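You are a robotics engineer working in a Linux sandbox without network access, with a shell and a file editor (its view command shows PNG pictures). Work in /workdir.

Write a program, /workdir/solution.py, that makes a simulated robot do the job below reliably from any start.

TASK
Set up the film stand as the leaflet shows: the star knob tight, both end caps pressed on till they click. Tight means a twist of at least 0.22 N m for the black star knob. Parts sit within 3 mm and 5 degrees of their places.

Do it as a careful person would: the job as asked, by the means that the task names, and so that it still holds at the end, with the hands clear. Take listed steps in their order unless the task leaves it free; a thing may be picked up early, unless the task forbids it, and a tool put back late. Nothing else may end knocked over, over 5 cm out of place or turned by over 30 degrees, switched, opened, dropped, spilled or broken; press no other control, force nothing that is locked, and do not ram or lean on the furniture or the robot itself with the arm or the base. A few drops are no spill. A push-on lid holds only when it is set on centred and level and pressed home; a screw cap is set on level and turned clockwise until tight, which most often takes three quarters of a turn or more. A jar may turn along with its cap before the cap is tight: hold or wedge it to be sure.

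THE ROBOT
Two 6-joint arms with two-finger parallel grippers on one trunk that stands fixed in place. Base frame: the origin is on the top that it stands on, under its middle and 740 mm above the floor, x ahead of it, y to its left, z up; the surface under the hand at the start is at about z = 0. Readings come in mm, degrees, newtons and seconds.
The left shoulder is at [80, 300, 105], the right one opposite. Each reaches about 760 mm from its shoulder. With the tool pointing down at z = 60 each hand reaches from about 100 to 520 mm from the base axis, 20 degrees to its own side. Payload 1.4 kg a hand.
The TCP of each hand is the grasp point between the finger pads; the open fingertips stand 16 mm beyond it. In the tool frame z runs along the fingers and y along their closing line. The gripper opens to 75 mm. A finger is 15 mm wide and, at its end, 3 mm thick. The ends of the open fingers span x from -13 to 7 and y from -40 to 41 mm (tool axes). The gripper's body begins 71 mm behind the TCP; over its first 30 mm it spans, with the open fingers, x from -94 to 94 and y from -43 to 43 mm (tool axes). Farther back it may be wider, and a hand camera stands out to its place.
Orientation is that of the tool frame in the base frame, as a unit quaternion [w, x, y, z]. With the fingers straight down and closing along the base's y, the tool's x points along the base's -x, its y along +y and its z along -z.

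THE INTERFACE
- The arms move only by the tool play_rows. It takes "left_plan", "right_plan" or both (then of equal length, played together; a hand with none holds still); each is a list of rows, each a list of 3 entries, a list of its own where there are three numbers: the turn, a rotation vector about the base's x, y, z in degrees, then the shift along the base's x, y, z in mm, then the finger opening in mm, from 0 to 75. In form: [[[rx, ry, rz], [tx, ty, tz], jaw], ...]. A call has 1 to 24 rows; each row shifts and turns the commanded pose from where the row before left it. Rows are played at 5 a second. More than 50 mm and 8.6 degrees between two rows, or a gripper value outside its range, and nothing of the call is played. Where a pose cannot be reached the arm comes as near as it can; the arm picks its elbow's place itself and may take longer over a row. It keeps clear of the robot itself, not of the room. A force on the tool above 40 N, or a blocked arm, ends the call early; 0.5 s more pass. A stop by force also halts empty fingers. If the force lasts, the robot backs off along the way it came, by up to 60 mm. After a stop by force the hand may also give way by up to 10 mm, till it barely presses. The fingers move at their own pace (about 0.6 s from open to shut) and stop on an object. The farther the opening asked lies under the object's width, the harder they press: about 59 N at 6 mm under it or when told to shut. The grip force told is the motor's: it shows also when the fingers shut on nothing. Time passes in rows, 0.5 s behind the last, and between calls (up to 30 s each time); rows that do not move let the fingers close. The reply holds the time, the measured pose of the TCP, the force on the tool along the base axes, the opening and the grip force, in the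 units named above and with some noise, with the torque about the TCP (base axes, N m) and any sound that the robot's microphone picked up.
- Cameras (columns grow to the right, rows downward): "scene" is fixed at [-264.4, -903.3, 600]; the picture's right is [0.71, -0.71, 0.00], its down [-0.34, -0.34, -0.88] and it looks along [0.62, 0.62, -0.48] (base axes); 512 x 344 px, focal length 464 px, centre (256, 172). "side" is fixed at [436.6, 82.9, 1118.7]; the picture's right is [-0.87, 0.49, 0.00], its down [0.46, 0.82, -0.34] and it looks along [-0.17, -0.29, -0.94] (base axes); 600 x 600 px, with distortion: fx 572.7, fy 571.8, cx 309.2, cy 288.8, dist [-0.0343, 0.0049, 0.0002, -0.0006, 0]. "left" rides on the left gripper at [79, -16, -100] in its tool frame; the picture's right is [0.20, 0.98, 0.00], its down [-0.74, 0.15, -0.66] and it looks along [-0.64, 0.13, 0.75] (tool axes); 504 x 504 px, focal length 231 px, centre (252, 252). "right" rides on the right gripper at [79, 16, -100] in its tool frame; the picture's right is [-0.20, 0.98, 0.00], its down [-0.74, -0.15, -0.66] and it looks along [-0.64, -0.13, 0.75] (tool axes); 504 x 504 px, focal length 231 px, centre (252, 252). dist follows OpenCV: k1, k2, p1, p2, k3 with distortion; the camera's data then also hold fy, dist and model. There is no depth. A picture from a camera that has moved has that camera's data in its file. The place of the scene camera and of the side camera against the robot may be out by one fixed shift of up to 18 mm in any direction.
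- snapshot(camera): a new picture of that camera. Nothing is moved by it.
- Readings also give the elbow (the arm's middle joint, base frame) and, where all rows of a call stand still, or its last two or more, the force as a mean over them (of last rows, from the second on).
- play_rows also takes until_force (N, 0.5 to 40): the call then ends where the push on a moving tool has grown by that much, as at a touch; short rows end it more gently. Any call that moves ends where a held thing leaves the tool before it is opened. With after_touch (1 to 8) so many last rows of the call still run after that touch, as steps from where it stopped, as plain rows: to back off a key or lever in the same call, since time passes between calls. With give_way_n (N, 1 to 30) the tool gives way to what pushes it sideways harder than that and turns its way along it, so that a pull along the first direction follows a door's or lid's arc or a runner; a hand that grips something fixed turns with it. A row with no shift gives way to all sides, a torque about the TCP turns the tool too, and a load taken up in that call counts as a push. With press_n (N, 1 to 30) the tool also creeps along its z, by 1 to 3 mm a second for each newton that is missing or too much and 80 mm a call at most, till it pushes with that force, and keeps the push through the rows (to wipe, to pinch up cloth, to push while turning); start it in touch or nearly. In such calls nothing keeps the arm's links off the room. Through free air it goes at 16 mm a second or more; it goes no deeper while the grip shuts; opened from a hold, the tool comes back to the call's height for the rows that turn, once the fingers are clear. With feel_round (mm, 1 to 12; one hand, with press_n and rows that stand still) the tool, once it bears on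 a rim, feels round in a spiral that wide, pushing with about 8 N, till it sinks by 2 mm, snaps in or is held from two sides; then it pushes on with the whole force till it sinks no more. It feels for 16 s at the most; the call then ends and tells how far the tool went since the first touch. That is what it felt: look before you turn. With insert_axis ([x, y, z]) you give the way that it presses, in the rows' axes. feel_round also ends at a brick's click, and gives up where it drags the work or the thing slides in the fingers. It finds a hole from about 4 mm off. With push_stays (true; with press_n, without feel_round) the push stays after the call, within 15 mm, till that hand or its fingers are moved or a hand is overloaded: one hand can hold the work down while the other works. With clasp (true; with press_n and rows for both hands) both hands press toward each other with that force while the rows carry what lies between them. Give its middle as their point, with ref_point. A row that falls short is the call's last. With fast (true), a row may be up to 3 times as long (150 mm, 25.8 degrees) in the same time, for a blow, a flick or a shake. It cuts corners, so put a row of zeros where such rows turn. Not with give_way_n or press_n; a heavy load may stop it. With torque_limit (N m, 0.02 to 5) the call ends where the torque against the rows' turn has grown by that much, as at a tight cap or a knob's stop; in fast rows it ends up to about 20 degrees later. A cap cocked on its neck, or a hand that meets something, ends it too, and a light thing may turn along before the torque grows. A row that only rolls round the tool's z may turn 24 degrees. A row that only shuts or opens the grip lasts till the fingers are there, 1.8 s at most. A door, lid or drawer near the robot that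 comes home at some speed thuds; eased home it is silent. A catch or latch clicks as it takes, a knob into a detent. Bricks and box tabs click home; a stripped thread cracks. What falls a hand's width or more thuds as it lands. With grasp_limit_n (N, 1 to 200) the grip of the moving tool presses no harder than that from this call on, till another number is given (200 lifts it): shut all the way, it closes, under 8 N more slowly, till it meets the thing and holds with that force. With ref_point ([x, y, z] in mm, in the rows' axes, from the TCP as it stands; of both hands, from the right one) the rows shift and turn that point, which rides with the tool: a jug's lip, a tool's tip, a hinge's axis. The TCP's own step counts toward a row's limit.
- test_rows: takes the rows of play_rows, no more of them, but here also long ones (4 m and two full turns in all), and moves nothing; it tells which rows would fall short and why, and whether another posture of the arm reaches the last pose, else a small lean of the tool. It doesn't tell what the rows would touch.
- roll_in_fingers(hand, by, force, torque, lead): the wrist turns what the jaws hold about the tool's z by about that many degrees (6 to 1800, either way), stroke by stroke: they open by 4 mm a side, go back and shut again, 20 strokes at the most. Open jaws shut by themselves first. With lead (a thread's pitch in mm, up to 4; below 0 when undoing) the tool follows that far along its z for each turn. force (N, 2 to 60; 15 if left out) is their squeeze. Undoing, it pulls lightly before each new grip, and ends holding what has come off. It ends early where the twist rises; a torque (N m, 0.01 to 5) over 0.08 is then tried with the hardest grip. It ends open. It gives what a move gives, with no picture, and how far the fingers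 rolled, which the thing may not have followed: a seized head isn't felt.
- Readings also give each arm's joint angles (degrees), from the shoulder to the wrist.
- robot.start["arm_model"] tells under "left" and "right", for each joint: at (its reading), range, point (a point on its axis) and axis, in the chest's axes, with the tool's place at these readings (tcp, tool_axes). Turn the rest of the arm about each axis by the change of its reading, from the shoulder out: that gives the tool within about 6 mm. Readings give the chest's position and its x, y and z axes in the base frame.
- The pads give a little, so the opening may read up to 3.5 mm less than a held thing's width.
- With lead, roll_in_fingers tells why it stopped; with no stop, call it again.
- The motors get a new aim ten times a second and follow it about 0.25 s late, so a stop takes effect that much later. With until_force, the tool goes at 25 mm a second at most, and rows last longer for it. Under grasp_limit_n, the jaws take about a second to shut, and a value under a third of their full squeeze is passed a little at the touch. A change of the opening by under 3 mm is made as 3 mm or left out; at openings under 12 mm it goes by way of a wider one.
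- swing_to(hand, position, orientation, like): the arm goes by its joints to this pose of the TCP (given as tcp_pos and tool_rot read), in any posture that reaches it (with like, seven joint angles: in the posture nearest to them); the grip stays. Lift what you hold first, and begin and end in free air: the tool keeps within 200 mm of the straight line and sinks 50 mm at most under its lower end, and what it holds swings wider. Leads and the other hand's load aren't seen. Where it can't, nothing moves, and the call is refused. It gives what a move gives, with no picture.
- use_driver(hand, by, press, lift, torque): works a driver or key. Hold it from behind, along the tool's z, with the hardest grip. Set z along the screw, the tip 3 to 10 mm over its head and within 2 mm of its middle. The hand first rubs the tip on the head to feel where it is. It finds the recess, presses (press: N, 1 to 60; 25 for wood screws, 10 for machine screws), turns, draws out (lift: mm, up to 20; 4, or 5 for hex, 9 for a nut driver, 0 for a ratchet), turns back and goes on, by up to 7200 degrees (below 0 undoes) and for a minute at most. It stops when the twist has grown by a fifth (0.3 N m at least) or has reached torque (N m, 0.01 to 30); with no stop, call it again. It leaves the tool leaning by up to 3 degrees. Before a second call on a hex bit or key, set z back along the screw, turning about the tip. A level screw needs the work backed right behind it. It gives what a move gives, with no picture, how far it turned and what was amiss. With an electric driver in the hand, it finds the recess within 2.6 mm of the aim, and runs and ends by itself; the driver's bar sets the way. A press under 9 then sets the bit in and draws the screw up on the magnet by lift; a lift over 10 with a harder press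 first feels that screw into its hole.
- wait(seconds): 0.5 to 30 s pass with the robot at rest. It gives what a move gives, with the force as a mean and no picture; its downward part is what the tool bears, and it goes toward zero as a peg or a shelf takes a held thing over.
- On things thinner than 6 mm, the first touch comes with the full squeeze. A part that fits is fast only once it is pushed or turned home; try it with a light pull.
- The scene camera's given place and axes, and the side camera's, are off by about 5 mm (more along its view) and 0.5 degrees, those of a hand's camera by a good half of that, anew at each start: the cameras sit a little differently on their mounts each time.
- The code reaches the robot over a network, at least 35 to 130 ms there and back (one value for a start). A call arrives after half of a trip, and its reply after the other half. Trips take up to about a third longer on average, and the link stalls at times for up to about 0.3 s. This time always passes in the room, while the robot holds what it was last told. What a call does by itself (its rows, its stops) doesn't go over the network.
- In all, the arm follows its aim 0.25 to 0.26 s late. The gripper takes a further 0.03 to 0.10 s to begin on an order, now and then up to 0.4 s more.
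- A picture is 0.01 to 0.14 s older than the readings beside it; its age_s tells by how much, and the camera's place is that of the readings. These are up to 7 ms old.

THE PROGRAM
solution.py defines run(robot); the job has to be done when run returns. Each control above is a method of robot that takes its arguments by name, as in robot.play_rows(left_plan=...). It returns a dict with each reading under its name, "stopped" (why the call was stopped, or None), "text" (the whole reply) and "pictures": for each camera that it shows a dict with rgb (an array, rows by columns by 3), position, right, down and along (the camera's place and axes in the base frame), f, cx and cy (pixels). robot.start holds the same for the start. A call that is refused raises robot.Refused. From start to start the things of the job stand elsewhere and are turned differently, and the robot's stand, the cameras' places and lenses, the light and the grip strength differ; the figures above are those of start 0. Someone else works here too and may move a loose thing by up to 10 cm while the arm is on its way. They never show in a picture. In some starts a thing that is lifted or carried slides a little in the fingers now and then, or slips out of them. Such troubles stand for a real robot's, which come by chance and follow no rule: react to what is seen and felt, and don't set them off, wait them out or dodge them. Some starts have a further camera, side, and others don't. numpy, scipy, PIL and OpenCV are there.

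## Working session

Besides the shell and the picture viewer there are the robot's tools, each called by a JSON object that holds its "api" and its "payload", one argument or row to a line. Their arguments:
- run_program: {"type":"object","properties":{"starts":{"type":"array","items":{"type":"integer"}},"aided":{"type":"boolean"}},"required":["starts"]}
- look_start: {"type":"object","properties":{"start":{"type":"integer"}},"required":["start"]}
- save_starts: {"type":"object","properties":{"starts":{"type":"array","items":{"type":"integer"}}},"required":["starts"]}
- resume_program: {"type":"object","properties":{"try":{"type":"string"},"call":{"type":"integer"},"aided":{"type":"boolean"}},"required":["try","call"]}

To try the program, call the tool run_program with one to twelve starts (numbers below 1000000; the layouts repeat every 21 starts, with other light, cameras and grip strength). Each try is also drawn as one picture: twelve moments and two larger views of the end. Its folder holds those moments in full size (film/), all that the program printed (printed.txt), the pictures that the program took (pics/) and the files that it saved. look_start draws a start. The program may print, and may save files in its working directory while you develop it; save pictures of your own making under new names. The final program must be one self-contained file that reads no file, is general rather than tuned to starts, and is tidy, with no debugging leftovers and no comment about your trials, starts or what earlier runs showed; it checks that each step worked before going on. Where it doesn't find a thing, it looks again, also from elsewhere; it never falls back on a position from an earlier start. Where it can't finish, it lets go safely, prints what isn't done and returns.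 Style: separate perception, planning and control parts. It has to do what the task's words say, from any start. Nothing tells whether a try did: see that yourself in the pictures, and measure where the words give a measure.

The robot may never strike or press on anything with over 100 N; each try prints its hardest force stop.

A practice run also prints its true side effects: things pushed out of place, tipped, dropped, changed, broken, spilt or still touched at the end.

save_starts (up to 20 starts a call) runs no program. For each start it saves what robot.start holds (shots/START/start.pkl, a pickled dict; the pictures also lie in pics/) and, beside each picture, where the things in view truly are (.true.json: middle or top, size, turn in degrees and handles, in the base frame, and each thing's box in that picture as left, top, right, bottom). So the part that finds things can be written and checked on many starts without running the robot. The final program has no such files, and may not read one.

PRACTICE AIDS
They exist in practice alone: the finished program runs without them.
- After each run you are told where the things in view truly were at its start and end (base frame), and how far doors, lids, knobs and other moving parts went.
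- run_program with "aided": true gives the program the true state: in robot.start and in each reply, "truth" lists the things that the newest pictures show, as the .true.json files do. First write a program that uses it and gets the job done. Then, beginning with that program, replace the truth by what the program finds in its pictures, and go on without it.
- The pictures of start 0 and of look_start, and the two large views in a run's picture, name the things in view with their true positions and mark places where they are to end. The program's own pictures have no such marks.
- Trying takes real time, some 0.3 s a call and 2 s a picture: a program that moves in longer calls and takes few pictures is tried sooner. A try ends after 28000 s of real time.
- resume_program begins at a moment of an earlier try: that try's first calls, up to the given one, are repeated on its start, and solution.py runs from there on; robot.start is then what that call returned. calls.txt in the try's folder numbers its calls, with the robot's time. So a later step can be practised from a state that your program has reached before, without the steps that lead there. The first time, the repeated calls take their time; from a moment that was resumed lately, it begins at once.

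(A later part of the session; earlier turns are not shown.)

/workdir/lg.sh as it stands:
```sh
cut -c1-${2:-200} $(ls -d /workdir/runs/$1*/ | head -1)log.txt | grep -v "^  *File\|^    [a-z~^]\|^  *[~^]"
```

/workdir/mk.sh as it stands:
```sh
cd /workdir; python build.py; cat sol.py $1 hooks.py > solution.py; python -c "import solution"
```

```bash
cd /workdir && bash mk.sh && cat src/s5_planning.py
```

```text
# ======================================================================================
# Planning: grips, free ways and places to set things down
# ======================================================================================

def perch(yaw, roll):
    """A drawn-in posture in which the hand is high above everything."""
    return vec(yaw, -25, 88, 86, 0, roll)


def nearest_hand(point):
    return min(HANDS, key=lambda hand: norm(arm_base(hand) - point))


@dataclass
class Grip:
    """The tool's pose in a held thing's frame.

    Where there is no room to come square to a thing, the closing fingers turn it clockwise by `skew`.
    """
    pose: np.ndarray
    cost: float
    skew: float = 0.0


def grips(tips, tilts, asides=(0,), skews=(0,)):
    """Grips from above, with the fingertips at a height over the thing's foot."""
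    for tilt, aside, skew in itertools.product(tilts, asides, skews):
        pose = tool_pose(np.zeros(3), 0, tilt)
        on_axis, *corners = apply(pose, np.array([(1 + tilt / 15, 0, 16), (-4.4, 0, 16), (6, 0, 16)]))
        pose = shift(aside - on_axis[0], 0, tips - min(corner[2] for corner in corners)) @ pose
        yield Grip(pose, ((tilt - 8) / 14) ** 2 + abs(skew) / 8, skew)


def pinches(thing, height, angle):
    """Grips that turn a thing to an angle from upright: the hand leans one way to take it and the other to leave it."""
    spin = turn(2, thing.kind.symmetry / 2 * (45 < thing.angle < 135))
    depth = 12.5 if thing.kind.width < 20 else 11
    for tilt, way in itertools.product(range(-42, 69, 4), (1, -1)):
        after = tilt + way * (thing.angle - angle)
        if -42 <= after <= 68 and (thing.angle - angle > 20 or tilt % 3 == 0):
            pose = spin @ tool_pose(UP * height, 0, tilt + way * thing.angle) @ shift(-1, 0, -depth)
            yield Grip(pose, ((tilt - 8) / 25) ** 2 + ((after - 8) / 25) ** 2)


def grip_groups(thing, seat):
    """Groups of grips for taking a thing to a seat, the handier ones first."""
    kind, angle, groups = thing.kind, angle_between(seat.pose[:3, 2], UP), []
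    usual, high = kind.tips
    steep = (8, 24, 32) if seat.on_post else (8, 24, 40, 43, 46, 49, 51, 53, 55)
    if angle < 1:
        groups += [grips(usual, range(0, steep[2] + 1, 8)), [*grips(high, steep), *grips(usual, (-8, -16, -24, -32))]]
    if angle < 1 and kind is TIE_BAR:
        groups += [grips(usual, range(-16, 33, 8), asides=(-22, 22)),
                   grips(usual, (-8, 16, *steep[:5]), skews=(-36, -24, -12, 12, 24, 36))]
    if angle < 1 and not seat.on_post:
        groups += [grips(high, steep[-5:], asides=(-6,))]
    if thing.angle > 45 and kind is TIE_BAR:
        on_edge = shift(0, kind.width / 2, kind.height / 2) @ turn(0, 90)
        groups += [[replace(grip, pose=on_edge @ grip.pose) for grip in grips(15, range(-16, 41, 8))]]
    if thing.angle > 5 and not seat.on_post:
        groups += [pinches(thing, height, angle) for height in kind.pinches]
    return groups


def release_angles(kind, below=360):
    """Angles from upright at which to let go of a thing so that it comes to lie in a rest below some angle."""
    return [angle for rest, most in kind.rests if rest < below for angle in np.unique(np.linspace(rest, most, 3))]


def arm_balls(links):
    """Centres and radii of balls that cover an arm down to its gripper."""
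    centres = [apply(link, np.array(balls, float)[:, :3]) for link, balls in zip(links, ARM_BALLS)]
    return np.concatenate(centres, -2), vec(*(ball[3] for balls in ARM_BALLS for ball in balls))


@lru_cache(maxsize=None)
def hand_points(hand, jaw):
    """Points on the hand in the tool's frame, each with the room that it wants round it."""
    parts = ((fingers(jaw).skin(4), 0), (palm(jaw).skin(10), 3), (hand_camera(hand).skin(10), 5))
    return np.vstack([points for points, _ in parts]), np.concatenate([[room] * len(points) for points, room in parts])


@dataclass(eq=False)
class Load:
    """A thing in a hand, its pose in the tool's frame and how wide it is between the fingers."""
    thing: Thing
    pose: np.ndarray
    width: float = 0.0


@dataclass
class Option:
    """A pose of the tool at which it takes or leaves a thing, reached in a straight line from `away`."""
    cost: float
    pose: np.ndarray
    away: np.ndarray


@dataclass
class Seat:
    """Where a thing is to go: from `rise` above, let go at most `slide` above, with room to turn by `twist`."""
    pose: np.ndarray
    rise: float = 30.0
    slide: float = 0.0
    twist: float = 0.0
    on_post: bool = False


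@dataclass
class Transfer:
    cost: float
    hand: str
    thing: Thing
    grip: Grip
    seat: Seat
    pick: Option
    place: Option


@dataclass
class Drag:
    hand: str
    touch: Option
    move: np.ndarray


def cheapest(ways):
    return min(filter(None, ways), key=lambda way: way.cost, default=None)


@dataclass
class Planner:
    """Plans for one arm at a time, while the other is at rest."""
    scene: Scene
    least_gap: float = 2.5  # round the hand where it takes or leaves a thing
    foreseen: tuple = ()  # things to reckon with that are not there yet
    rests: dict = field(default_factory=lambda: {hand: perch(0, 0) for hand in HANDS})
    failed_picks: list = field(default_factory=list)

    PICK_LIFT, TRAVEL_HEIGHT, DRAG, FREE_ROOMS = 50, 85, 50, (14, 6, 6)

    @property
    def calibration(self):
        return self.scene.calibration

    @property
    def tighter(self):
        """The same planner with less of a margin."""
        return replace(self, least_gap=self.least_gap - 1.5)

    def choose_rests(self):
        """An idle arm turns as far outward as the wall and the leaflet let it."""
        for hand, outward in HANDS.items():
            postures = np.array([perch(outward * yaw, 0) for yaw in range(0, 61, 10)])
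            free = np.logical_and.accumulate(self.gaps(hand, postures, 75) > 50)
            self.rests[hand] = postures[max(0, free.sum() - 1)]

    # ---------------------------------------------------------------- room round the arm

    def gaps(self, *args, **options):
        return self.rooms(*args, **options).min(0)

    def rooms(self, hand, joints, jaw, load=None, without=(), close=False):
        """The room round the arm in each posture: to the things and to itself, to the other arm and to the pole.

        Close work may come right down to what lies under it.
        """
        links = self.calibration.links(hand, joints)
        local, wanted = hand_points(hand, round(jaw))
        if load:
            skin = apply(load.pose, load.thing.kind.shape.skin(6))
            local, wanted = np.vstack([local, skin]), np.r_[wanted, np.ones(len(skin))]
        centres, radii = arm_balls(links)
        points = np.concatenate([apply(links[3], local), centres[:, 4:]], 1).astype(np.float32)
        wanted = np.r_[wanted, radii[4:] + 5]
        lowest = (points[..., 2] - wanted).min(1)
        gaps = np.where(close & (lowest > 1), 50.0, lowest)
        gaps = np.minimum(gaps, (self.scene.wall_distance(points) - wanted - 10).min(1))
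        low, high = points.min(1) - 90, points.max(1) + 90
        for solid, pose in self.scene.solids(without, self.foreseen):
            corners = apply(pose, solid.corners)
            first, last = corners.min(0), corners.max(0)
            rows = np.flatnonzero(np.all((high > first) & (low < last), 1) & ~(close & (lowest > last[2] + 1)))
            beyond = np.maximum(first - points[rows], points[rows] - last).max(-1) - wanted
            row, column = np.nonzero(beyond < 25)
            distance = solid.distance(apply(inverse(pose), points[rows[row], column])) - wanted[column]
            np.minimum.at(gaps, rows[row], np.maximum(distance, beyond[row, column]))
        own = norm(points[:, :len(local), None] - centres[:, None, :4]) - radii[:4]
        return np.array([np.minimum(gaps, own.min((1, 2)) - 5), self.gaps_to_other_arm(hand, points, wanted),
                         self.gaps_as_read(hand, joints, jaw)])

    def gaps_as_read(self, hand, joints, jaw):
        """The robot keeps its hand off its pole by the readings, not by where the hand truly is."""
        tools, gaps = forward(hand, joints), np.full(len(joints), np.inf)
        near = norm(tools[:, :2, 3]) < 180
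        if near.any():
            gaps[near] = ROBOT_POLE.distance(apply(tools[near], hand_points(hand, round(jaw))[0][::2])).min(1) + 3
        return gaps

    def gaps_to_other_arm(self, hand, points, wanted):
        other = next(other for other in HANDS if other != hand)
        links = self.calibration.links(other, self.rests[other])
        centres, radii = arm_balls(links)
        centres = np.vstack([centres[1:], apply(links[3], np.array([(-35, 0, -50), (79, 0, -100)]))])
        step = np.r_[0:points.shape[1] - 11:12, points.shape[1] - 11:points.shape[1]]
        return (norm(points[:, step, None] - centres) - wanted[step, None] - np.r_[radii[1:], 90, 45] - 25).min((1, 2))

    def route(self, hand, start, goal, jaw, load=None, without=()):
        """Postures that lead the arm to the goal through free air, high above the table if it can be; or None."""
        ends = np.array([start, goal])
        end_rooms, end_places = self.rooms(hand, ends, jaw, load, without)[:, None], forward(hand, ends)[:, :3, 3]
        height = self.TRAVEL_HEIGHT + 16 + (load.thing.kind.tips[0] if load else 0)
        random = np.random.default_rng(0)

        def free(a, b, climb):
            line = np.linspace(a, b, int(np.abs(b - a).max() / 2.5) + 2)
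            offsets = forward(hand, line)[:, None, :3, 3] - end_places
            floor = np.minimum(height, (end_places[:, 2] + climb * norm(offsets[..., :2])).min(1) - 4)
            if climb and np.any(offsets[:, 0, 2] + end_places[0, 2] < floor):
                return False
            wanted = np.minimum(self.FREE_ROOMS, (end_rooms - 1.5 + 0.15 * np.maximum(norm(offsets) - 40, 0)).min(2).T)
            return np.all(self.rooms(hand, line, jaw, load, without).T >= wanted)

        def exits(joints, climb, scatter):
            tool = self.calibration.tool(hand, joints)
            lifts = [UP * 35, UP * 80] + list(random.normal(UP * 25, (40, 40, 20), (6 * scatter, 3)))
            ways = [[joints]] + [[joints, self.calibration.joints(hand, shift(lift) @ tool)] for lift in lifts]
            ways = [way for way in ways if np.isfinite(way).all() and free(way[0], way[-1], climb)]
            for way, share in itertools.product(list(ways), (0.3, 0.6, 1.0)):
                high = way[-1] + share * (perch(joints[0], joints[5]) - way[-1])
                ways.append(way + [within_limits(hand, high + scatter * random.normal(0, (12, 9, 12, 15, 9, 25)), 1)])
            return [way for way in ways if np.isfinite(way).all() and free(*([joints] + way)[-2:], climb)]

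        if free(start, goal, 0.6):
            return [goal]
        for climb, scatter in ((0.6, 0), (0, 0), (0, 1), (0, 1), (0, 2)):
            pairs = itertools.product(exits(start, climb, scatter), exits(goal, climb, scatter))
            for out, back in sorted(pairs, key=lambda p: np.abs(np.diff(p[0] + p[1][::-1], axis=0)).max(1).sum())[:40]:
                if free(out[-1], back[-1], climb):
                    return out[1:] + back[::-1]
        return None

    # ---------------------------------------------------------------- grips

    def rate(self, hand, poses, shifts, jaw, without):
        """The cost of working at each of the tool's poses after each shift; infinite where it can't be."""
        shifted = np.array([poses] * len(shifts))
        shifted[..., :3, 3] += np.reshape(shifts, (len(shifts), -1, 3))
        joints = self.calibration.joints(hand, shifted)
        reached = np.isfinite(joints).all(-1) & np.isfinite(joints[-1]).all(-1)
        costs = np.full(reached.shape, np.inf)
        if reached.any():
            joints = joints[reached]
            gaps = self.gaps(hand, joints, jaw, without=without, close=True)
            low, high = JOINT_LIMITS[hand]
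            strain = np.maximum(0, 1 - np.minimum(joints - low, high - joints) / 10).sum(1)
            cost = 16 / np.clip(gaps, 1, 16) + strain + np.abs(joints[:, 4]) / 60 + np.abs(joints[:, 5]) / 200
            costs[reached] = np.where(gaps > self.least_gap, cost, np.inf)
        return costs

    def rate_picks(self, hand, thing, poses, aways, without=()):
        """The cost of taking a thing at each of the tool's poses; the camera has to see it on the way down."""
        shifts = [share * aways for share in (0, 0.28, 0.6, 1)]
        costs = self.rate(hand, poses, shifts, thing.kind.opening, (thing, *without)).max(0)
        near = [t for t in [self.scene.stand] + self.scene.things
                if t not in (thing, *without) and norm(t.place - thing.place) < 220]
        points = thing.inside
        for k in np.flatnonzero(np.isfinite(costs)):
            eye, shown = (poses[k] @ CAMERA_MOUNT[hand])[:3, 3] + aways[k], np.ones(len(points), bool)
            for other in near:
                shown &= other.kind.shape.entry(
                    apply(inverse(other.pose), eye), (points - eye) @ other.pose[:3, :3], 2.0) > 1
            costs[k] += 5 * (1 - shown.mean()) if shown.mean() > 0.35 else np.inf
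            failures = sum(norm(difference(poses[k], pose)) < 20 for pose in self.failed_picks)
            costs[k] += 8 * failures if failures < 2 else np.inf
        return costs

    def is_free(self, thing, seat, without=()):
        """Whether no loose thing is in a thing's own way down to its seat."""
        poses = np.array([raised(seat.pose, height) for height in np.arange(0, seat.rise, 5)])
        points = apply(poses, thing.kind.shape.skin(6))
        return all(other.kind.shape.distance(apply(inverse(other.pose), points)).min() > 4
                   for other in self.scene.things
                   if not other.fitted and other not in (thing, *without) and norm(other.place - seat.pose[:3, 3]) < 200)

    def pick(self, hand, thing, grip, without=()):
        """The best way to take a thing with a grip, or None. A slanting approach keeps square to the closing line."""
        poses, outward = [], direction(bearing(hand, thing.middle))
        for end in thing.ends:
            first = 0 if thing.kind.symmetry else heading((UP + 0.01 * outward) @ end[:3, :3])
            poses += list(end @ turn(2, first + np.arange(0, 360, thing.kind.symmetry or 15)) @ grip.pose)
        poses = np.array(poses)
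        poses = turned(poses[(np.abs(poses[:, 2, 1]) < 0.52) & (poses[:, 2, 2] < -0.35)], thing.middle, grip.skew)
        for back in (0, 45) if len(poses) else ():
            level = np.cross(poses[:, :3, 1], UP)
            aways = UP * self.PICK_LIFT - back * level * (level @ outward)[:, None]
            costs = self.rate_picks(hand, thing, poses, aways, without) + 8 * np.abs(poses[:, 2, 1])
            if np.isfinite(costs).any():
                return Option(costs.min() + back / 10, poses[costs.argmin()], aways[costs.argmin()])
        return None

    def place(self, hand, thing, hold, seat, without=()):
        """The best way to bring a thing to its seat while the tool has the pose `hold` in its frame, or None."""
        kind = thing.kind
        poses = seat.pose @ turn(2, np.arange(0, 360, 180 if kind is TIE_BAR else 15)) @ hold
        if seat.pose[2, 2] < 0.9999:
            poses = turned(poses[poses[:, 2, 2].argmin()], Thing(kind, seat.pose).middle, np.arange(0, 360, 15))
        drops = np.arange(0, seat.slide + 1, 5.0)
        heights = np.r_[drops, np.linspace(drops[-1], seat.rise + 2, 5)[1:]]
        costs = self.rate(hand, poses, np.outer(heights, UP), kind.opening, (thing, *without))
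        turns = [np.roll(costs, step, 1) for step in range(round(seat.twist / 15) + 1)]
        costs[:-1] = np.max(turns, 0)[:-1]
        costs = np.maximum.accumulate(costs[::-1])[::-1][:len(drops)] + drops[:, None] / 8
        if not np.isfinite(costs).any():
            return None
        drop, best = np.unravel_index(costs.argmin(), costs.shape)
        return Option(costs[drop, best], raised(poses[best], drops[drop]), UP * (seat.rise - drops[drop]))

    def transfer(self, thing, seat, without=()):
        """The best way for one hand to take a thing to its seat, or None."""
        if not self.is_free(thing, seat, without):
            return None
        for group in grip_groups(thing, seat):
            ways = []
            for hand, grip in itertools.product(HANDS, group):
                pick = self.pick(hand, thing, grip, without)
                place = pick and self.place(hand, thing, grip.pose, seat, without)
                if place:
                    ways.append(Transfer(pick.cost + place.cost + grip.cost, hand, thing, grip, seat, pick, place))
            for way in sorted(ways, key=lambda way: way.cost)[:5]:
                if self.is_passable(way, without):
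                    return way
        return None

    def above(self, hand, option):
        """The posture from which an option's straight approach begins."""
        return self.calibration.joints(hand, shift(option.away) @ option.pose, margin=-1.0)

    def is_passable(self, way, without):
        """Whether the arm can get from its rest to the thing, and with the thing to its seat."""
        hand, thing = way.hand, way.thing
        first, second = self.above(hand, way.pick), self.above(hand, way.place)
        return (self.route(hand, self.rests[hand], first, thing.kind.opening, without=without) and self.route(
            hand, first, second, thing.kind.width, Load(thing, inverse(way.grip.pose)), (thing, *without)))

    # ---------------------------------------------------------------- detours

    def free_seats(self, thing, hands, angle=0):
        """Bare places amid the things and the robot's feet, those first that are roomy, handy and away from its pole."""
        scene, rest = self.scene, thing.kind.resting(angle)
        cells = scene.cells[::4, ::4][ndimage.binary_erosion(scene.bare, iterations=3)[::4, ::4]]
        solids = scene.solids([thing])
        known = np.vstack([apply(pose, solid.corners) for solid, pose in solids])
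        planes = ConvexHull(known[known[:, 2] < 15, :2]).equations
        cells = cells[(cells[:, :2] @ planes[:, :2].T + planes[:, 2]).max(1) < -40]
        room = np.min([solid.distance(apply(inverse(pose), cells + 5 * UP)) for solid, pose in solids], 0)
        room -= norm(apply(rest, thing.kind.shape.corners)[:, :2]).max()
        costs = 100 / np.clip(room, 1, 100) + sum(
            ((norm(cells - arm_base(hand) * (1, 1, 0)) - 370) / 110) ** 2 for hand in hands)
        costs += np.maximum(0, 220 - cells[:, 0]) / 20
        costs[(room < 20) | (cells[:, 0] < 110)] = np.inf
        while np.isfinite(costs).any():
            cell = cells[costs.argmin()]
            costs[norm(cells - cell) < 50] = np.inf
            between = np.mean([bearing(hand, cell) for hand in hands])
            for yaw in (between + 90, between)[:1 + (thing.kind is TIE_BAR)]:
                yield Seat(shift(cell) @ turn(2, yaw) @ rest)

    def parking(self, thing, seat=None, without=()):
        """A transfer to a free place on the table, from which the thing can go on to its seat if one is given."""
        hands = [nearest_hand(thing.place), nearest_hand((seat or thing).pose[:3, 3])]
        ways = []
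        stops = (stop for stop in self.free_seats(thing, hands) if norm(stop.pose[:3, 3] - thing.place) > 60)
        for stop in itertools.islice(stops, 12):
            second = seat and self.transfer(Thing(thing.kind, stop.pose), seat, (thing, *without))
            first = (second or not seat) and self.transfer(thing, stop, without)
            if first:
                ways.append(replace(first, cost=first.cost + (second.cost + 1.5 if second else 0)))
            if len(ways) == 3:
                break
        return cheapest(ways)

    def righting(self, thing, without=()):
        """A transfer that leaves a fallen thing upright, or where it tips into a rest that is nearer to upright."""
        for angle in release_angles(thing.kind, below=thing.angle - 20):
            for stop in itertools.islice(self.free_seats(thing, [nearest_hand(thing.place)], angle), 5):
                way = self.transfer(thing, stop, without)
                if way:
                    return way
        return None

    def relaying(self, thing, without=()):
        """A transfer of a fallen thing to where it lies handy for being righted."""
        angle = min((rest for rest, _ in thing.kind.rests), key=lambda rest: abs(rest - thing.angle))
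        for stop in itertools.islice(self.free_seats(thing, [nearest_hand(thing.place)], angle), 6):
            way = self.transfer(thing, stop, without)
            if way and self.righting(Thing(thing.kind, stop.pose), (thing, *without)):
                return way
        return None

    def next_transfer(self, things, seat=None):
        """What to do next to get one of the things to the seat, or else to a free place: move it or clear its way."""
        def best(without=()):
            fallen = [thing for thing in things if thing.angle > 20]
            direct = cheapest(self.transfer(thing, seat, without) for thing in things if seat)
            if direct and direct.pick.cost < 5:
                return direct
            return (cheapest([direct] + [self.parking(thing, seat, without) for thing in things if thing.angle < 45])
                    or cheapest(self.righting(thing, without) for thing in fallen)
                    or cheapest(self.relaying(thing, without) for thing in fallen))

        def nearness(other):
            return min(norm(other.place - it.pose[:3, 3]) for it in [seat] + things if it)

        way = best()
        for other in sorted((t for t in self.scene.loose() if t not in things), key=nearness)[:3]:
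            way = way or (best([other]) and self.parking(other))
        return way

    def drag(self, thing):
        """A way to pull a low thing toward a free place with the shut fingertips on its top, or None."""
        def room(move):
            return self.scene.clearance(replace(thing, pose=shift(move + 3 * UP) @ thing.pose))

        top = vec(*thing.middle[:2], apply(thing.pose, thing.kind.shape.corners)[:, 2].max())
        stops = itertools.islice(self.free_seats(thing, [nearest_hand(thing.place)]), 30)
        moves = [direction(heading(stop.pose[:3, 3] - top)) * self.DRAG for stop in stops]
        moves = [move for move in moves if min(room(move * k / 5) for k in range(1, 6)) > min(room(0), 2.5) - 0.5]
        for move, tilt in itertools.product(sorted(moves, key=room)[::-1], (8, 24, 40, 55)):
            poses = shift(top) @ turn(2, np.arange(0, 360, 15)) @ next(grips(0, [tilt])).pose
            shifts = [UP * self.PICK_LIFT, 3 * UP, 3 * UP + move / 2, 3 * UP + move]
            costs = np.array([self.rate(hand, poses, shifts, 0, [thing]).max(0) for hand in HANDS])
            side, best = np.unravel_index(costs.argmin(), costs.shape)
            if np.isfinite(costs).any() and top[2] - thing.bottom < 58:
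                return Drag(list(HANDS)[side], Option(costs.min(), poses[best], shifts[0]), move)
        return None

    def can_take(self, thing):
        tries = itertools.product(itertools.chain(*grip_groups(thing, Seat(thing.pose))), HANDS)
        return any(self.pick(hand, thing, grip, self.scene.loose()) for grip, hand in tries)

    def gets_hemmed_in(self, thing):
        """Whether the steps before a thing's own would take away the room that a hand needs to take it."""
        turn_of_thing = max(k for k, step in enumerate(STEPS) if step.kind is thing.kind)
        stack = tuple(Thing(step.kind, self.scene.stand.pose @ step.pose) for step in STEPS[:turn_of_thing])
        return any(not replace(now, foreseen=stack).can_take(thing) and now.can_take(thing)
                   for now in (self, replace(self, least_gap=6)))

    def precaution(self):
        """A transfer that gets a part into the open before the growing stack hems it in, or None."""
        for thing in self.scene.loose():
            way = not thing.stay and self.gets_hemmed_in(thing) and self.next_transfer([thing])
            if way:
                return way
            thing.stay = True
        return None

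    def set_aside(self, hand, joints, load):
        """A way to put a held thing on a free place, as upright as can be, or None."""
        for angle in release_angles(load.thing.kind):
            for stop in itertools.islice(self.free_seats(load.thing, [hand], angle), 10):
                place = self.place(hand, load.thing, inverse(load.pose), replace(stop, slide=5))
                if place and self.route(hand, joints, self.above(hand, place), load.width, load):
                    return place
        return None

    # ---------------------------------------------------------------- looking

    def lookouts(self, hand):
        """Postures high above the table from which to look for things."""
        postures = np.array([(yaw, *stretch, 0, roll) for yaw in range(-90, 91, 18) for roll in (-108, -60, 60, 108)
                             for stretch in ((-25, 88, 86), (0, 80, 75), (20, 60, 70))], float)
        return postures[self.gaps(hand, postures, 75) > 20]

    def close_ups(self, hand, thing):
        """Postures just above a thing from which to look at it."""
        poses = [tool_pose(vec(*thing.middle[:2], height), bearing(hand, thing.middle), tilt) @ turn(2, roll)
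                 for height in thing.middle[2] + vec(65, 100, 140) for tilt in (0, 20, 40) for roll in range(-100, 101, 40)]
        postures = self.calibration.joints(hand, np.array(poses))
        postures = postures[np.isfinite(postures).all(1)]
        return postures[self.gaps(hand, postures, 75) > 15] if len(postures) else postures

    def best_views(self, pictures, points, weights, without=()):
        """Orders pictures not yet taken by how much they would show of the weighted points."""
        def rough(picture):
            local = apply(inverse(self.calibration.camera(picture)), points)
            pixels = picture.pixels(local)
            return (picture.inside(pixels, 20) & (pixels[:, 1] < 270)) @ (weights / np.maximum(norm(local), 280) ** 2)

        return sorted(sorted(pictures, key=rough)[-12:], key=lambda p: -self.scene.sight(p, points, without) @ weights)

    def best_close_ups(self, pictures, thing, earlier):
        """Orders pictures not yet taken by how large and steeply they would show a thing, and from how new a side."""
        def line_of_sight(picture):
            return self.calibration.camera(picture)[:3, 3] - thing.middle

        def worth(picture):
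            shown = self.scene.view(picture, [thing]).open_to(thing.inside).mean()
            novelty = min([40] + [angle_between(line_of_sight(picture), line_of_sight(other)) for other in earlier])
            return shown ** 2 * novelty * line_of_sight(picture)[2] / norm(line_of_sight(picture)) ** 2

        return sorted(pictures, key=worth)[:-13:-1]
```

{"api": "run_program", "payload": {
  "starts": [158,159,160,161,162,163,164,165,166,167,176]
}}

```text
start 158: the program ran to its end; ended at 649 s after 385 calls; force stops 0; side effects: none; picture: runs/046_start158/film.png
truly, at the start (base frame, mm): cork brake disc middle [318.0, 544.0, 5.0], turned 53.0 degrees; red core plug middle [196.0, 286.0, 15.0], turned -39.0 degrees; black film roll middle [488.0, 206.0, 30.0], turned 71.0 degrees; yellow core plug middle [505.0, 428.0, 15.0], turned -92.0 degrees; steel pressure ring middle [478.0, 355.0, 5.0], turned -102.0 degrees; white guide roller middle [368.0, 84.0, 38.0], turned -19.0 degrees; white guide roller middle [204.0, 89.0, 38.0], turned -64.0 degrees; tie bar middle [189.0, 110.0, 5.0], turned 21.0 degrees; black star knob middle [454.0, -112.0, 12.0], turned -44.0 degrees; green end cap middle [297.0, 292.0, 8.0], turned -57.0 degrees; green end cap middle [337.0, -107.0, 8.0], turned 31.0 degrees; leaflet middle [658.0, 209.0, 133.0], turned -91.0 degrees; roller holder middle [420.0, 15.0, 20.0], turned -90.0 degrees
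truly, at the end (base frame, mm): cork brake disc middle [370.0, 300.0, 17.0], turned 5.0 degrees; red core plug middle [371.0, 300.0, 37.0], turned -80.0 degrees; black film roll middle [370.0, 301.0, 62.0], turned 82.0 degrees; yellow core plug middle [370.0, 301.0, 87.0], turned -111.0 degrees; steel pressure ring middle [370.0, 301.0, 107.0], turned -82.0 degrees; white guide roller middle [350.0, 215.0, 50.0], turned -32.0 degrees; white guide roller middle [391.0, 170.0, 50.0], turned -28.0 degrees; tie bar middle [370.0, 193.0, 92.0], turned -48.0 degrees; black star knob middle [370.0, 300.0, 124.0], turned 30.0 degrees; green end cap middle [390.0, 170.0, 106.0], turned -74.0 degrees; green end cap middle [350.0, 215.0, 106.0], turned 66.0 degrees; roller holder middle [420.0, 15.0, 20.0], turned -90.0 degrees
Setback: the black star knob has slid in the fingers.

start 159: the program ran to its end; ended at 692 s after 398 calls; force stops 0; side effects: none; picture: runs/046_start159/film.png
truly, at the start (base frame, mm): cork brake disc middle [496.0, 259.0, 5.0], turned 18.0 degrees; red core plug middle [304.0, 263.0, 15.0], turned 29.0 degrees; black film roll middle [516.0, 453.0, 30.0], turned 21.0 degrees; yellow core plug middle [520.0, 126.0, 15.0], turned 78.0 degrees; steel pressure ring middle [365.0, 400.0, 5.0], turned -62.0 degrees; white guide roller middle [237.0, -84.0, 50.0], turned 148.0 degrees; white guide roller middle [387.0, 39.0, 38.0], turned 32.0 degrees; tie bar middle [181.0, 239.0, 5.0], turned -159.0 degrees; black star knob middle [347.0, -225.0, 12.0], turned -49.0 degrees; green end cap middle [217.0, 51.0, 8.0], turned 42.0 degrees; green end cap middle [137.0, 33.0, 8.0], turned -146.0 degrees; roller holder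 middle [216.0, -72.0, 20.0], turned -136.0 degrees; leaflet middle [585.0, -51.0, 133.0], turned -134.0 degrees
truly, at the end (base frame, mm): cork brake disc middle [404.0, 163.0, 17.0], turned 4.0 degrees; red core plug middle [403.0, 162.0, 37.0], turned 19.0 degrees; black film roll middle [403.0, 163.0, 62.0], turned -16.0 degrees; yellow core plug middle [404.0, 163.0, 87.0], turned 50.0 degrees; steel pressure ring middle [403.0, 163.0, 107.0], turned -99.0 degrees; white guide roller middle [325.0, 57.0, 50.0], turned 155.0 degrees; white guide roller middle [329.0, 116.0, 50.0], turned 39.0 degrees; tie bar middle [326.0, 86.0, 92.0], turned 87.0 degrees; black star knob middle [403.0, 163.0, 124.0], turned -44.0 degrees; green end cap middle [325.0, 57.0, 106.0], turned 67.0 degrees; green end cap middle [329.0, 117.0, 106.0], turned -120.0 degrees; roller holder middle [216.0, -72.0, 20.0], turned -136.0 degrees

start 160: the program ran to its end; ended at 743 s after 425 calls; force stops 0; side effects: none; picture: runs/046_start160/film.png
truly, at the start (base frame, mm): cork brake disc middle [227.0, 266.0, 5.0], turned 145.0 degrees; red core plug middle [330.0, 409.0, 15.0], turned -174.0 degrees; black film roll middle [352.0, 547.0, 30.0], turned 76.0 degrees; yellow core plug middle [234.0, 474.0, 15.0], turned 76.0 degrees; steel pressure ring middle [454.0, 564.0, 5.0], turned -147.0 degrees; white guide roller middle [350.0, -160.0, 38.0], turned 111.0 degrees; white guide roller middle [363.0, 10.0, 11.0], turned 109.0 degrees; tie bar middle [480.0, -89.0, 5.0], turned -9.0 degrees; black star knob middle [221.0, 141.0, 12.0], turned -62.0 degrees; green end cap middle [281.0, 141.0, 8.0], turned 96.0 degrees; green end cap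 middle [326.0, -43.0, 8.0], turned -72.0 degrees; roller holder middle [427.0, 33.0, 20.0], turned -72.0 degrees
truly, at the end (base frame, mm): cork brake disc middle [370.0, 300.0, 17.0], turned 124.0 degrees; red core plug middle [370.0, 299.0, 37.0], turned 130.0 degrees; black film roll middle [369.0, 299.0, 62.0], turned 31.0 degrees; yellow core plug middle [370.0, 299.0, 87.0], turned 26.0 degrees; steel pressure ring middle [370.0, 299.0, 107.0], turned 176.0 degrees; white guide roller middle [350.0, 215.0, 50.0], turned 158.0 degrees; white guide roller middle [391.0, 170.0, 50.0], turned -122.0 degrees; tie bar middle [370.0, 192.0, 92.0], turned 132.0 degrees; black star knob middle [370.0, 300.0, 124.0], turned 28.0 degrees; green end cap middle [390.0, 170.0, 106.0], turned 97.0 degrees; green end cap middle [350.0, 215.0, 106.0], turned -37.0 degrees; leaflet middle [605.0, 282.0, 133.0], turned -94.0 degrees; roller holder middle [427.0, 33.0, 20.0], turned -72.0 degrees
Setback: the white guide roller does not sit well in the fingers.

start 161: the program ran to its end; ended at 760 s after 431 calls; force stops 0; side effects: none; picture: runs/046_start161/film.png
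truly, at the start (base frame, mm): cork brake disc middle [442.0, 46.0, 5.0], turned 152.0 degrees; red core plug middle [429.0, 146.0, 15.0], turned 39.0 degrees; black film roll middle [231.0, 114.0, 30.0], turned 87.0 degrees; yellow core plug middle [146.0, -104.0, 15.0], turned -95.0 degrees; steel pressure ring middle [284.0, -95.0, 5.0], turned -143.0 degrees; white guide roller middle [458.0, -163.0, 38.0], turned 3.0 degrees; white guide roller middle [376.0, -312.0, 50.0], turned 154.0 degrees; tie bar middle [522.0, -667.0, 5.0], turned 80.0 degrees; black star knob middle [393.0, -595.0, 12.0], turned 19.0 degrees; green end cap middle [390.0, -101.0, 8.0], turned 38.0 degrees; green end cap middle [244.0, -446.0, 8.0], turned -37.0 degrees; roller holder middle [420.0, -485.0, 20.0], turned -90.0 degrees
truly, at the end (base frame, mm): cork brake disc middle [370.0, -200.0, 17.0], turned 121.0 degrees; red core plug middle [369.0, -201.0, 37.0], turned -1.0 degrees; black film roll middle [369.0, -202.0, 62.0], turned 30.0 degrees; yellow core plug middle [370.0, -201.0, 87.0], turned -150.0 degrees; steel pressure ring middle [371.0, -200.0, 107.0], turned 178.0 degrees; white guide roller middle [350.0, -285.0, 50.0], turned -34.0 degrees; white guide roller middle [391.0, -330.0, 50.0], turned -147.0 degrees; tie bar middle [370.0, -307.0, 92.0], turned 132.0 degrees; black star knob middle [370.0, -200.0, 124.0], turned 104.0 degrees; green end cap middle [350.0, -285.0, 106.0], turned 3.0 degrees; green end cap middle [390.0, -330.0, 106.0], turned -1.0 degrees; roller holder middle [420.0, -485.0, 20.0], turned -90.0 degrees; leaflet middle [622.0, -282.0, 133.0], turned -92.0 degrees
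Setback: the steel pressure ring slipped out of the fingers.

start 162: the program ran to its end; ended at 803 s after 458 calls; force stops 0; side effects: none; picture: runs/046_start162/film.png
truly, at the start (base frame, mm): cork brake disc middle [322.0, 265.0, 5.0], turned 102.0 degrees; red core plug middle [535.0, 234.0, 15.0], turned 157.0 degrees; black film roll middle [587.0, 314.0, 30.0], turned -175.0 degrees; yellow core plug middle [241.0, 365.0, 15.0], turned -54.0 degrees; steel pressure ring middle [646.0, 420.0, 5.0], turned 8.0 degrees; white guide roller middle [132.0, -103.0, 38.0], turned 8.0 degrees; white guide roller middle [91.0, -50.0, 38.0], turned 30.0 degrees; tie bar middle [360.0, -19.0, 5.0], turned 30.0 degrees; black star knob middle [314.0, -189.0, 12.0], turned 99.0 degrees; green end cap middle [431.0, 36.0, 8.0], turned -139.0 degrees; green end cap middle [176.0, -178.0, 8.0], turned 137.0 degrees; roller holder middle [237.0, -74.0, 20.0], turned -135.0 degrees; leaflet middle [553.0, -40.0, 133.0], turned -132.0 degrees
truly, at the end (base frame, mm): cork brake disc middle [403.0, 162.0, 17.0], turned 91.0 degrees; red core plug middle [402.0, 163.0, 37.0], turned 102.0 degrees; black film roll middle [402.0, 163.0, 62.0], turned 165.0 degrees; yellow core plug middle [402.0, 163.0, 87.0], turned -122.0 degrees; steel pressure ring middle [403.0, 162.0, 107.0], turned -21.0 degrees; white guide roller middle [329.0, 116.0, 50.0], turned 52.0 degrees; white guide roller middle [325.0, 56.0, 50.0], turned 65.0 degrees; tie bar middle [327.0, 87.0, 92.0], turned -94.0 degrees; black star knob middle [403.0, 163.0, 124.0], turned -55.0 degrees; green end cap middle [329.0, 117.0, 106.0], turned 148.0 degrees; green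 end cap middle [325.0, 57.0, 106.0], turned 178.0 degrees; roller holder middle [237.0, -74.0, 20.0], turned -135.0 degrees
Setback: the black star knob is not where it was.

start 163: the program ran to its end; ended at 715 s after 401 calls; force stops 0; side effects: none; picture: runs/046_start163/film.png
truly, at the start (base frame, mm): cork brake disc middle [482.0, 83.0, 5.0], turned 116.0 degrees; red core plug middle [651.0, 247.0, 15.0], turned -156.0 degrees; black film roll middle [436.0, 418.0, 30.0], turned -16.0 degrees; yellow core plug middle [284.0, 227.0, 15.0], turned -117.0 degrees; steel pressure ring middle [533.0, 390.0, 5.0], turned -151.0 degrees; white guide roller middle [113.0, -113.0, 38.0], turned -106.0 degrees; white guide roller middle [277.0, 95.0, 50.0], turned -74.0 degrees; tie bar middle [166.0, 188.0, 5.0], turned -180.0 degrees; black star knob middle [290.0, -229.0, 12.0], turned 156.0 degrees; green end cap middle [106.0, 105.0, 8.0], turned -134.0 degrees; green end cap middle [339.0, -41.0, 8.0], turned -180.0 degrees; roller holder middle [237.0, -74.0, 20.0], turned -135.0 degrees; leaflet middle [563.0, -69.0, 133.0], turned -136.0 degrees
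truly, at the end (base frame, mm): cork brake disc middle [402.0, 163.0, 17.0], turned 93.0 degrees; red core plug middle [402.0, 163.0, 37.0], turned -170.0 degrees; black film roll middle [403.0, 163.0, 62.0], turned -52.0 degrees; yellow core plug middle [403.0, 163.0, 87.0], turned -118.0 degrees; steel pressure ring middle [403.0, 163.0, 107.0], turned 179.0 degrees; white guide roller middle [329.0, 116.0, 50.0], turned -86.0 degrees; white guide roller middle [326.0, 56.0, 50.0], turned -154.0 degrees; tie bar middle [327.0, 87.0, 92.0], turned 87.0 degrees; black star knob middle [403.0, 163.0, 124.0], turned -165.0 degrees; green end cap middle [325.0, 57.0, 106.0], turned -120.0 degrees; green end cap middle [329.0, 117.0, 106.0], turned -178.0 degrees; roller holder middle [237.0, -74.0, 20.0], turned -135.0 degrees; leaflet middle [563.0, -69.0, 133.0], turned -136.0 degrees
Setback: the black star knob is not where it was.

start 164: the program ran to its end; ended at 723 s after 414 calls; force stops 0; side effects: none; picture: runs/046_start164/film.png
truly, at the start (base frame, mm): cork brake disc middle [236.0, -126.0, 5.0], turned 140.0 degrees; red core plug middle [163.0, -214.0, 15.0], turned -84.0 degrees; black film roll middle [164.0, 25.0, 30.0], turned 127.0 degrees; yellow core plug middle [394.0, -49.0, 15.0], turned -46.0 degrees; steel pressure ring middle [185.0, -77.0, 5.0], turned -168.0 degrees; white guide roller middle [352.0, -188.0, 50.0], turned -68.0 degrees; white guide roller middle [478.0, -190.0, 38.0], turned 83.0 degrees; tie bar middle [249.0, -260.0, 5.0], turned 4.0 degrees; black star knob middle [565.0, -538.0, 12.0], turned -82.0 degrees; green end cap middle [481.0, -352.0, 8.0], turned 17.0 degrees; green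 end cap middle [700.0, -390.0, 8.0], turned 78.0 degrees; roller holder middle [569.0, -329.0, 20.0], turned -45.0 degrees; leaflet middle [632.0, -58.0, 133.0], turned -51.0 degrees
truly, at the end (base frame, mm): cork brake disc middle [332.0, -163.0, 17.0], turned 46.0 degrees; red core plug middle [332.0, -162.0, 37.0], turned -51.0 degrees; black film roll middle [331.0, -162.0, 62.0], turned 81.0 degrees; yellow core plug middle [332.0, -163.0, 87.0], turned -56.0 degrees; steel pressure ring middle [332.0, -162.0, 107.0], turned 158.0 degrees; white guide roller middle [378.0, -237.0, 50.0], turned 162.0 degrees; white guide roller middle [438.0, -241.0, 50.0], turned 20.0 degrees; tie bar middle [408.0, -239.0, 92.0], turned -4.0 degrees; black star knob middle [332.0, -163.0, 124.0], turned -24.0 degrees; green end cap middle [378.0, -237.0, 106.0], turned 35.0 degrees; green end cap middle [438.0, -240.0, 106.0], turned 66.0 degrees; roller holder middle [569.0, -329.0, 20.0], turned -45.0 degrees

start 165: the program ran to its end; ended at 642 s after 368 calls; force stops 0; side effects: none; picture: runs/046_start165/film.png
truly, at the start (base frame, mm): cork brake disc middle [356.0, 434.0, 5.0], turned 73.0 degrees; red core plug middle [437.0, 541.0, 15.0], turned 108.0 degrees; black film roll middle [228.0, 291.0, 30.0], turned 10.0 degrees; yellow core plug middle [314.0, 626.0, 15.0], turned -132.0 degrees; steel pressure ring middle [470.0, 359.0, 5.0], turned 171.0 degrees; white guide roller middle [487.0, -15.0, 38.0], turned 134.0 degrees; white guide roller middle [391.0, 110.0, 38.0], turned 65.0 degrees; tie bar middle [248.0, 148.0, 5.0], turned 153.0 degrees; black star knob middle [406.0, -153.0, 12.0], turned -151.0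 degrees; green end cap middle [495.0, 168.0, 8.0], turned -10.0 degrees; green end cap middle [260.0, 42.0, 8.0], turned 40.0 degrees; leaflet middle [630.0, 191.0, 133.0], turned -94.0 degrees; roller holder middle [420.0, 15.0, 20.0], turned -90.0 degrees
truly, at the end (base frame, mm): cork brake disc middle [370.0, 300.0, 17.0], turned 44.0 degrees; red core plug middle [371.0, 300.0, 37.0], turned 72.0 degrees; black film roll middle [370.0, 299.0, 62.0], turned -20.0 degrees; yellow core plug middle [370.0, 299.0, 87.0], turned 173.0 degrees; steel pressure ring middle [369.0, 300.0, 107.0], turned -170.0 degrees; white guide roller middle [391.0, 170.0, 50.0], turned 152.0 degrees; white guide roller middle [350.0, 216.0, 50.0], turned 60.0 degrees; tie bar middle [370.0, 193.0, 92.0], turned 132.0 degrees; black star knob middle [370.0, 300.0, 124.0], turned -98.0 degrees; green end cap middle [390.0, 170.0, 106.0], turned 63.0 degrees; green end cap middle [350.0, 215.0, 106.0], turned 74.0 degrees; roller holder middle [420.0, 15.0, 20.0], turned -90.0 degrees; leaflet middle [630.0, 191.0, 133.0], turned -94.0 degrees

start 166: the program ran to its end; ended at 350 s after 155 calls; force stops 0; side effects: none; picture: runs/046_start166/film.png
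truly, at the start (base frame, mm): cork brake disc middle [499.0, 417.0, 5.0], turned 60.0 degrees; red core plug middle [751.0, 280.0, 15.0], turned 161.0 degrees; black film roll middle [515.0, 148.0, 30.0], turned -128.0 degrees; yellow core plug middle [674.0, 458.0, 15.0], turned -119.0 degrees; steel pressure ring middle [315.0, 296.0, 5.0], turned 43.0 degrees; white guide roller middle [403.0, 205.0, 50.0], turned -168.0 degrees; white guide roller middle [436.0, 55.0, 38.0], turned 135.0 degrees; tie bar middle [354.0, -167.0, 5.0], turned -143.0 degrees; black star knob middle [223.0, -186.0, 12.0], turned -170.0 degrees; green end cap middle [230.0, 132.0, 8.0], turned 3.0 degrees; green end cap middle [139.0, 76.0, 8.0], turned 113.0 degrees; roller holder middle [272.0, -39.0, 20.0], turned -135.0 degrees; leaflet middle [598.0, -8.0, 133.0], turned -138.0 degrees
truly, at the end (base frame, mm): cork brake disc middle [438.0, 198.0, 17.0], turned 26.0 degrees; red core plug middle [803.0, 284.0, 15.0], turned 60.0 degrees; black film roll middle [515.0, 148.0, 30.0], turned -128.0 degrees; yellow core plug middle [674.0, 458.0, 15.0], turned -119.0 degrees; steel pressure ring middle [315.0, 296.0, 5.0], turned 43.0 degrees; white guide roller middle [489.0, 319.0, 38.0], turned -149.0 degrees; white guide roller middle [436.0, 55.0, 38.0], turned 135.0 degrees; tie bar middle [354.0, -167.0, 5.0], turned -143.0 degrees; black star knob middle [223.0, -186.0, 12.0], turned -170.0 degrees; green end cap middle [230.0, 132.0, 8.0], turned 3.0 degrees; green end cap middle [139.0, 76.0, 8.0], turned 113.0 degrees; roller holder middle [272.0, -39.0, 20.0], turned -135.0 degrees
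Setback: the fingers did not get the red core plug.
Setback: the fingers did not get the red core plug.
Setback: there is no way to bring the red core plug to its place.
Setback: there is no way to bring the red core plug to its place.
Can't finish: the red core plug was not found. Not fitted: red core plug, black film roll, yellow core plug, steel pressure ring, black star knob, white guide roller, white guide roller, tie bar, green end cap, green end cap.

start 167: the program ran to its end; ended at 746 s after 415 calls; force stops 0; side effects: none; picture: runs/046_start167/film.png
truly, at the start (base frame, mm): cork brake disc middle [283.0, -61.0, 5.0], turned -166.0 degrees; red core plug middle [106.0, -58.0, 15.0], turned 118.0 degrees; black film roll middle [254.0, 177.0, 30.0], turned 20.0 degrees; yellow core plug middle [481.0, -165.0, 15.0], turned 96.0 degrees; steel pressure ring middle [456.0, 5.0, 5.0], turned 119.0 degrees; white guide roller middle [319.0, -266.0, 50.0], turned 156.0 degrees; white guide roller middle [484.0, -467.0, 38.0], turned -26.0 degrees; tie bar middle [182.0, -386.0, 5.0], turned -109.0 degrees; black star knob middle [448.0, -588.0, 12.0], turned 10.0 degrees; green end cap middle [223.0, -272.0, 8.0], turned -108.0 degrees; green end cap middle [261.0, -477.0, 8.0], turned -15.0 degrees; roller holder middle [420.0, -485.0, 20.0], turned -90.0 degrees
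truly, at the end (base frame, mm): cork brake disc middle [370.0, -201.0, 17.0], turned 158.0 degrees; red core plug middle [369.0, -200.0, 37.0], turned 65.0 degrees; black film roll middle [369.0, -200.0, 62.0], turned -53.0 degrees; yellow core plug middle [370.0, -200.0, 87.0], turned 27.0 degrees; steel pressure ring middle [370.0, -201.0, 107.0], turned 92.0 degrees; white guide roller middle [390.0, -330.0, 50.0], turned -169.0 degrees; white guide roller middle [350.0, -285.0, 50.0], turned -22.0 degrees; tie bar middle [370.0, -306.0, 92.0], turned -48.0 degrees; black star knob middle [370.0, -200.0, 124.0], turned 106.0 degrees; green end cap middle [390.0, -330.0, 106.0], turned -89.0 degrees; green end cap middle [350.0, -285.0, 106.0], turned 23.0 degrees; roller holder middle [420.0, -485.0, 20.0], turned -90.0 degrees; leaflet middle [629.0, -272.0, 133.0], turned -90.0 degrees
Setback: the black film roll slipped out of the fingers.

start 176: the program ran to its end; ended at 760 s after 427 calls; force stops 0; side effects: none; picture: runs/046_start176/film.png
truly, at the start (base frame, mm): cork brake disc middle [497.0, 212.0, 5.0], turned -64.0 degrees; red core plug middle [551.0, 451.0, 15.0], turned -34.0 degrees; black film roll middle [269.0, 306.0, 30.0], turned 176.0 degrees; yellow core plug middle [469.0, 383.0, 15.0], turned -2.0 degrees; steel pressure ring middle [711.0, 321.0, 5.0], turned -166.0 degrees; white guide roller middle [264.0, -35.0, 38.0], turned -113.0 degrees; white guide roller middle [157.0, 218.0, 38.0], turned -58.0 degrees; tie bar middle [68.0, 141.0, 5.0], turned 152.0 degrees; black star knob middle [-2.0, -165.0, 12.0], turned 23.0 degrees; green end cap middle [222.0, 202.0, 8.0], turned -63.0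 degrees; green end cap middle [120.0, 25.0, 8.0], turned -82.0 degrees; roller holder middle [166.0, -74.0, 20.0], turned -135.0 degrees; leaflet middle [488.0, -42.0, 133.0], turned -142.0 degrees
truly, at the end (base frame, mm): cork brake disc middle [332.0, 162.0, 17.0], turned -87.0 degrees; red core plug middle [332.0, 162.0, 37.0], turned -82.0 degrees; black film roll middle [332.0, 162.0, 62.0], turned 126.0 degrees; yellow core plug middle [332.0, 162.0, 87.0], turned -47.0 degrees; steel pressure ring middle [332.0, 162.0, 107.0], turned 144.0 degrees; white guide roller middle [258.0, 116.0, 50.0], turned -87.0 degrees; white guide roller middle [254.0, 56.0, 50.0], turned -92.0 degrees; tie bar middle [256.0, 86.0, 92.0], turned 87.0 degrees; black star knob middle [332.0, 163.0, 124.0], turned -73.0 degrees; green end cap middle [255.0, 57.0, 106.0], turned -141.0 degrees; green end cap middle [258.0, 117.0, 106.0], turned -54.0 degrees; roller holder middle [166.0, -74.0, 20.0], turned -135.0 degrees; leaflet middle [488.0, -42.0, 133.0], turned -142.0 degrees
```

```bash
cd /workdir; cat lg2.sh; ls runs/046_start166 | head -20; grep -n "" runs/046_start166/log.txt | sed -n 1,400p | cut -c1-200 | sed -n '75,200p'
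```

```text
bash /workdir/lg.sh $1 ${4:-190} | awk -F'[][ ]' -v a=$2 -v b=$3 '$2>=a && $2<=b' | grep -v "STATE\|obs film\|'until_force'\| load \|sunk\|look \|ODD.*left the tool\|LOSE"
b1.png
b10.png
b11.png
b12.png
b13.png
b14.png
b15.png
b16.png
b17.png
b18.png
b19.png
b2.png
b20.png
b21.png
b22.png
b23.png
b24.png
b25.png
b26.png
b27.png
75:[111 226s] STATE recovered
76:[113 259s] look left [ -0.  21.  59.  71.  -0. 107.]
77:[113 259s] parts 12 [] | red core plug [806. 285.  15.] a0 q0.62 
78:[113 259s] STATE inspect
79:[113 259s] LOSE red core plug [806.22 285.32   0.  ]
80:[113 259s] parts 11 ['red core plug'] | again
81:[113 259s] STATE inspected
82:[115 262s] look left [ 0. 20. 59. 70. -0. 61.]
83:[115 262s] parts 12 [] | red core plug [807. 285.  15.] a0 q0.57 
84:[115 262s] STATE inspect
85:[115 262s] LOSE red core plug [806.68 284.51   0.  ]
86:[115 262s] parts 11 ['red core plug'] | again
87:[115 262s] STATE inspected
88:[118 267s] look right [ 54.  -0.  80.  75.  -0. -60.]
89:[118 267s] parts 11 ['red core plug']
90:[120 269s] look right [ 72. -25.  88.  86.   0. -60.]
91:[120 269s] parts 11 ['red core plug']
92:[123 274s] look left [ 0. -0. 80. 75. -0. 60.]
93:[123 274s] parts 11 ['red core plug']
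94:[126 281s] look right [54. 19. 61. 70. -0. 60.]
95:[126 281s] parts 11 ['red core plug']
96:[129 290s] look left [73.  0. 79. 76. -0. 59.]
97:[129 290s] parts 11 ['red core plug']
98:[132 298s] look left [-89.  19.  61.  70.  -1. -60.]
99:[132 298s] parts 11 ['red core plug']
100:[135 307s] look right [54. -0. 81. 75. -0. 59.]
101:[135 307s] parts 11 ['red core plug']
102:[137 310s] look right [ 18.  -0.  80.  75.  -0. 108.]
103:[137 310s] parts 11 ['red core plug']
104:[140 316s] look left [  0.  20.  61.  70.   0. -60.]
105:[140 316s] parts 11 ['red core plug']
106:[143 324s] look right [ 36.  -0.  81.  75.  -0. 107.]
107:[143 324s] parts 12 [] | red core plug [806. 285.  15.] a0 q0.51 
108:[143 324s] STATE inspect
109:[143 324s] LOSE red core plug [806.02 284.87   0.  ]
110:[143 324s] parts 11 ['red core plug'] | again
111:[143 324s] STATE inspected
112:[145 326s] look right [36. 20. 60. 71. -0. 61.]
113:[145 326s] parts 11 ['red core plug']
114:[148 334s] look left [-18.  20.  60.  71.  -0. 108.]
115:[148 334s] parts 11 ['red core plug']
116:[151 341s] look right [-90. -26.  88.  86.  -1. 107.]
117:[151 341s] parts 11 ['red core plug']
118:[153 345s] look right [36. -1. 81. 75.  0. 60.]
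119:[153 345s] parts 11 ['red core plug']
120:[153 345s] STATE recovered
121:[155 350s] real 704 cpu 281 MB 179
```

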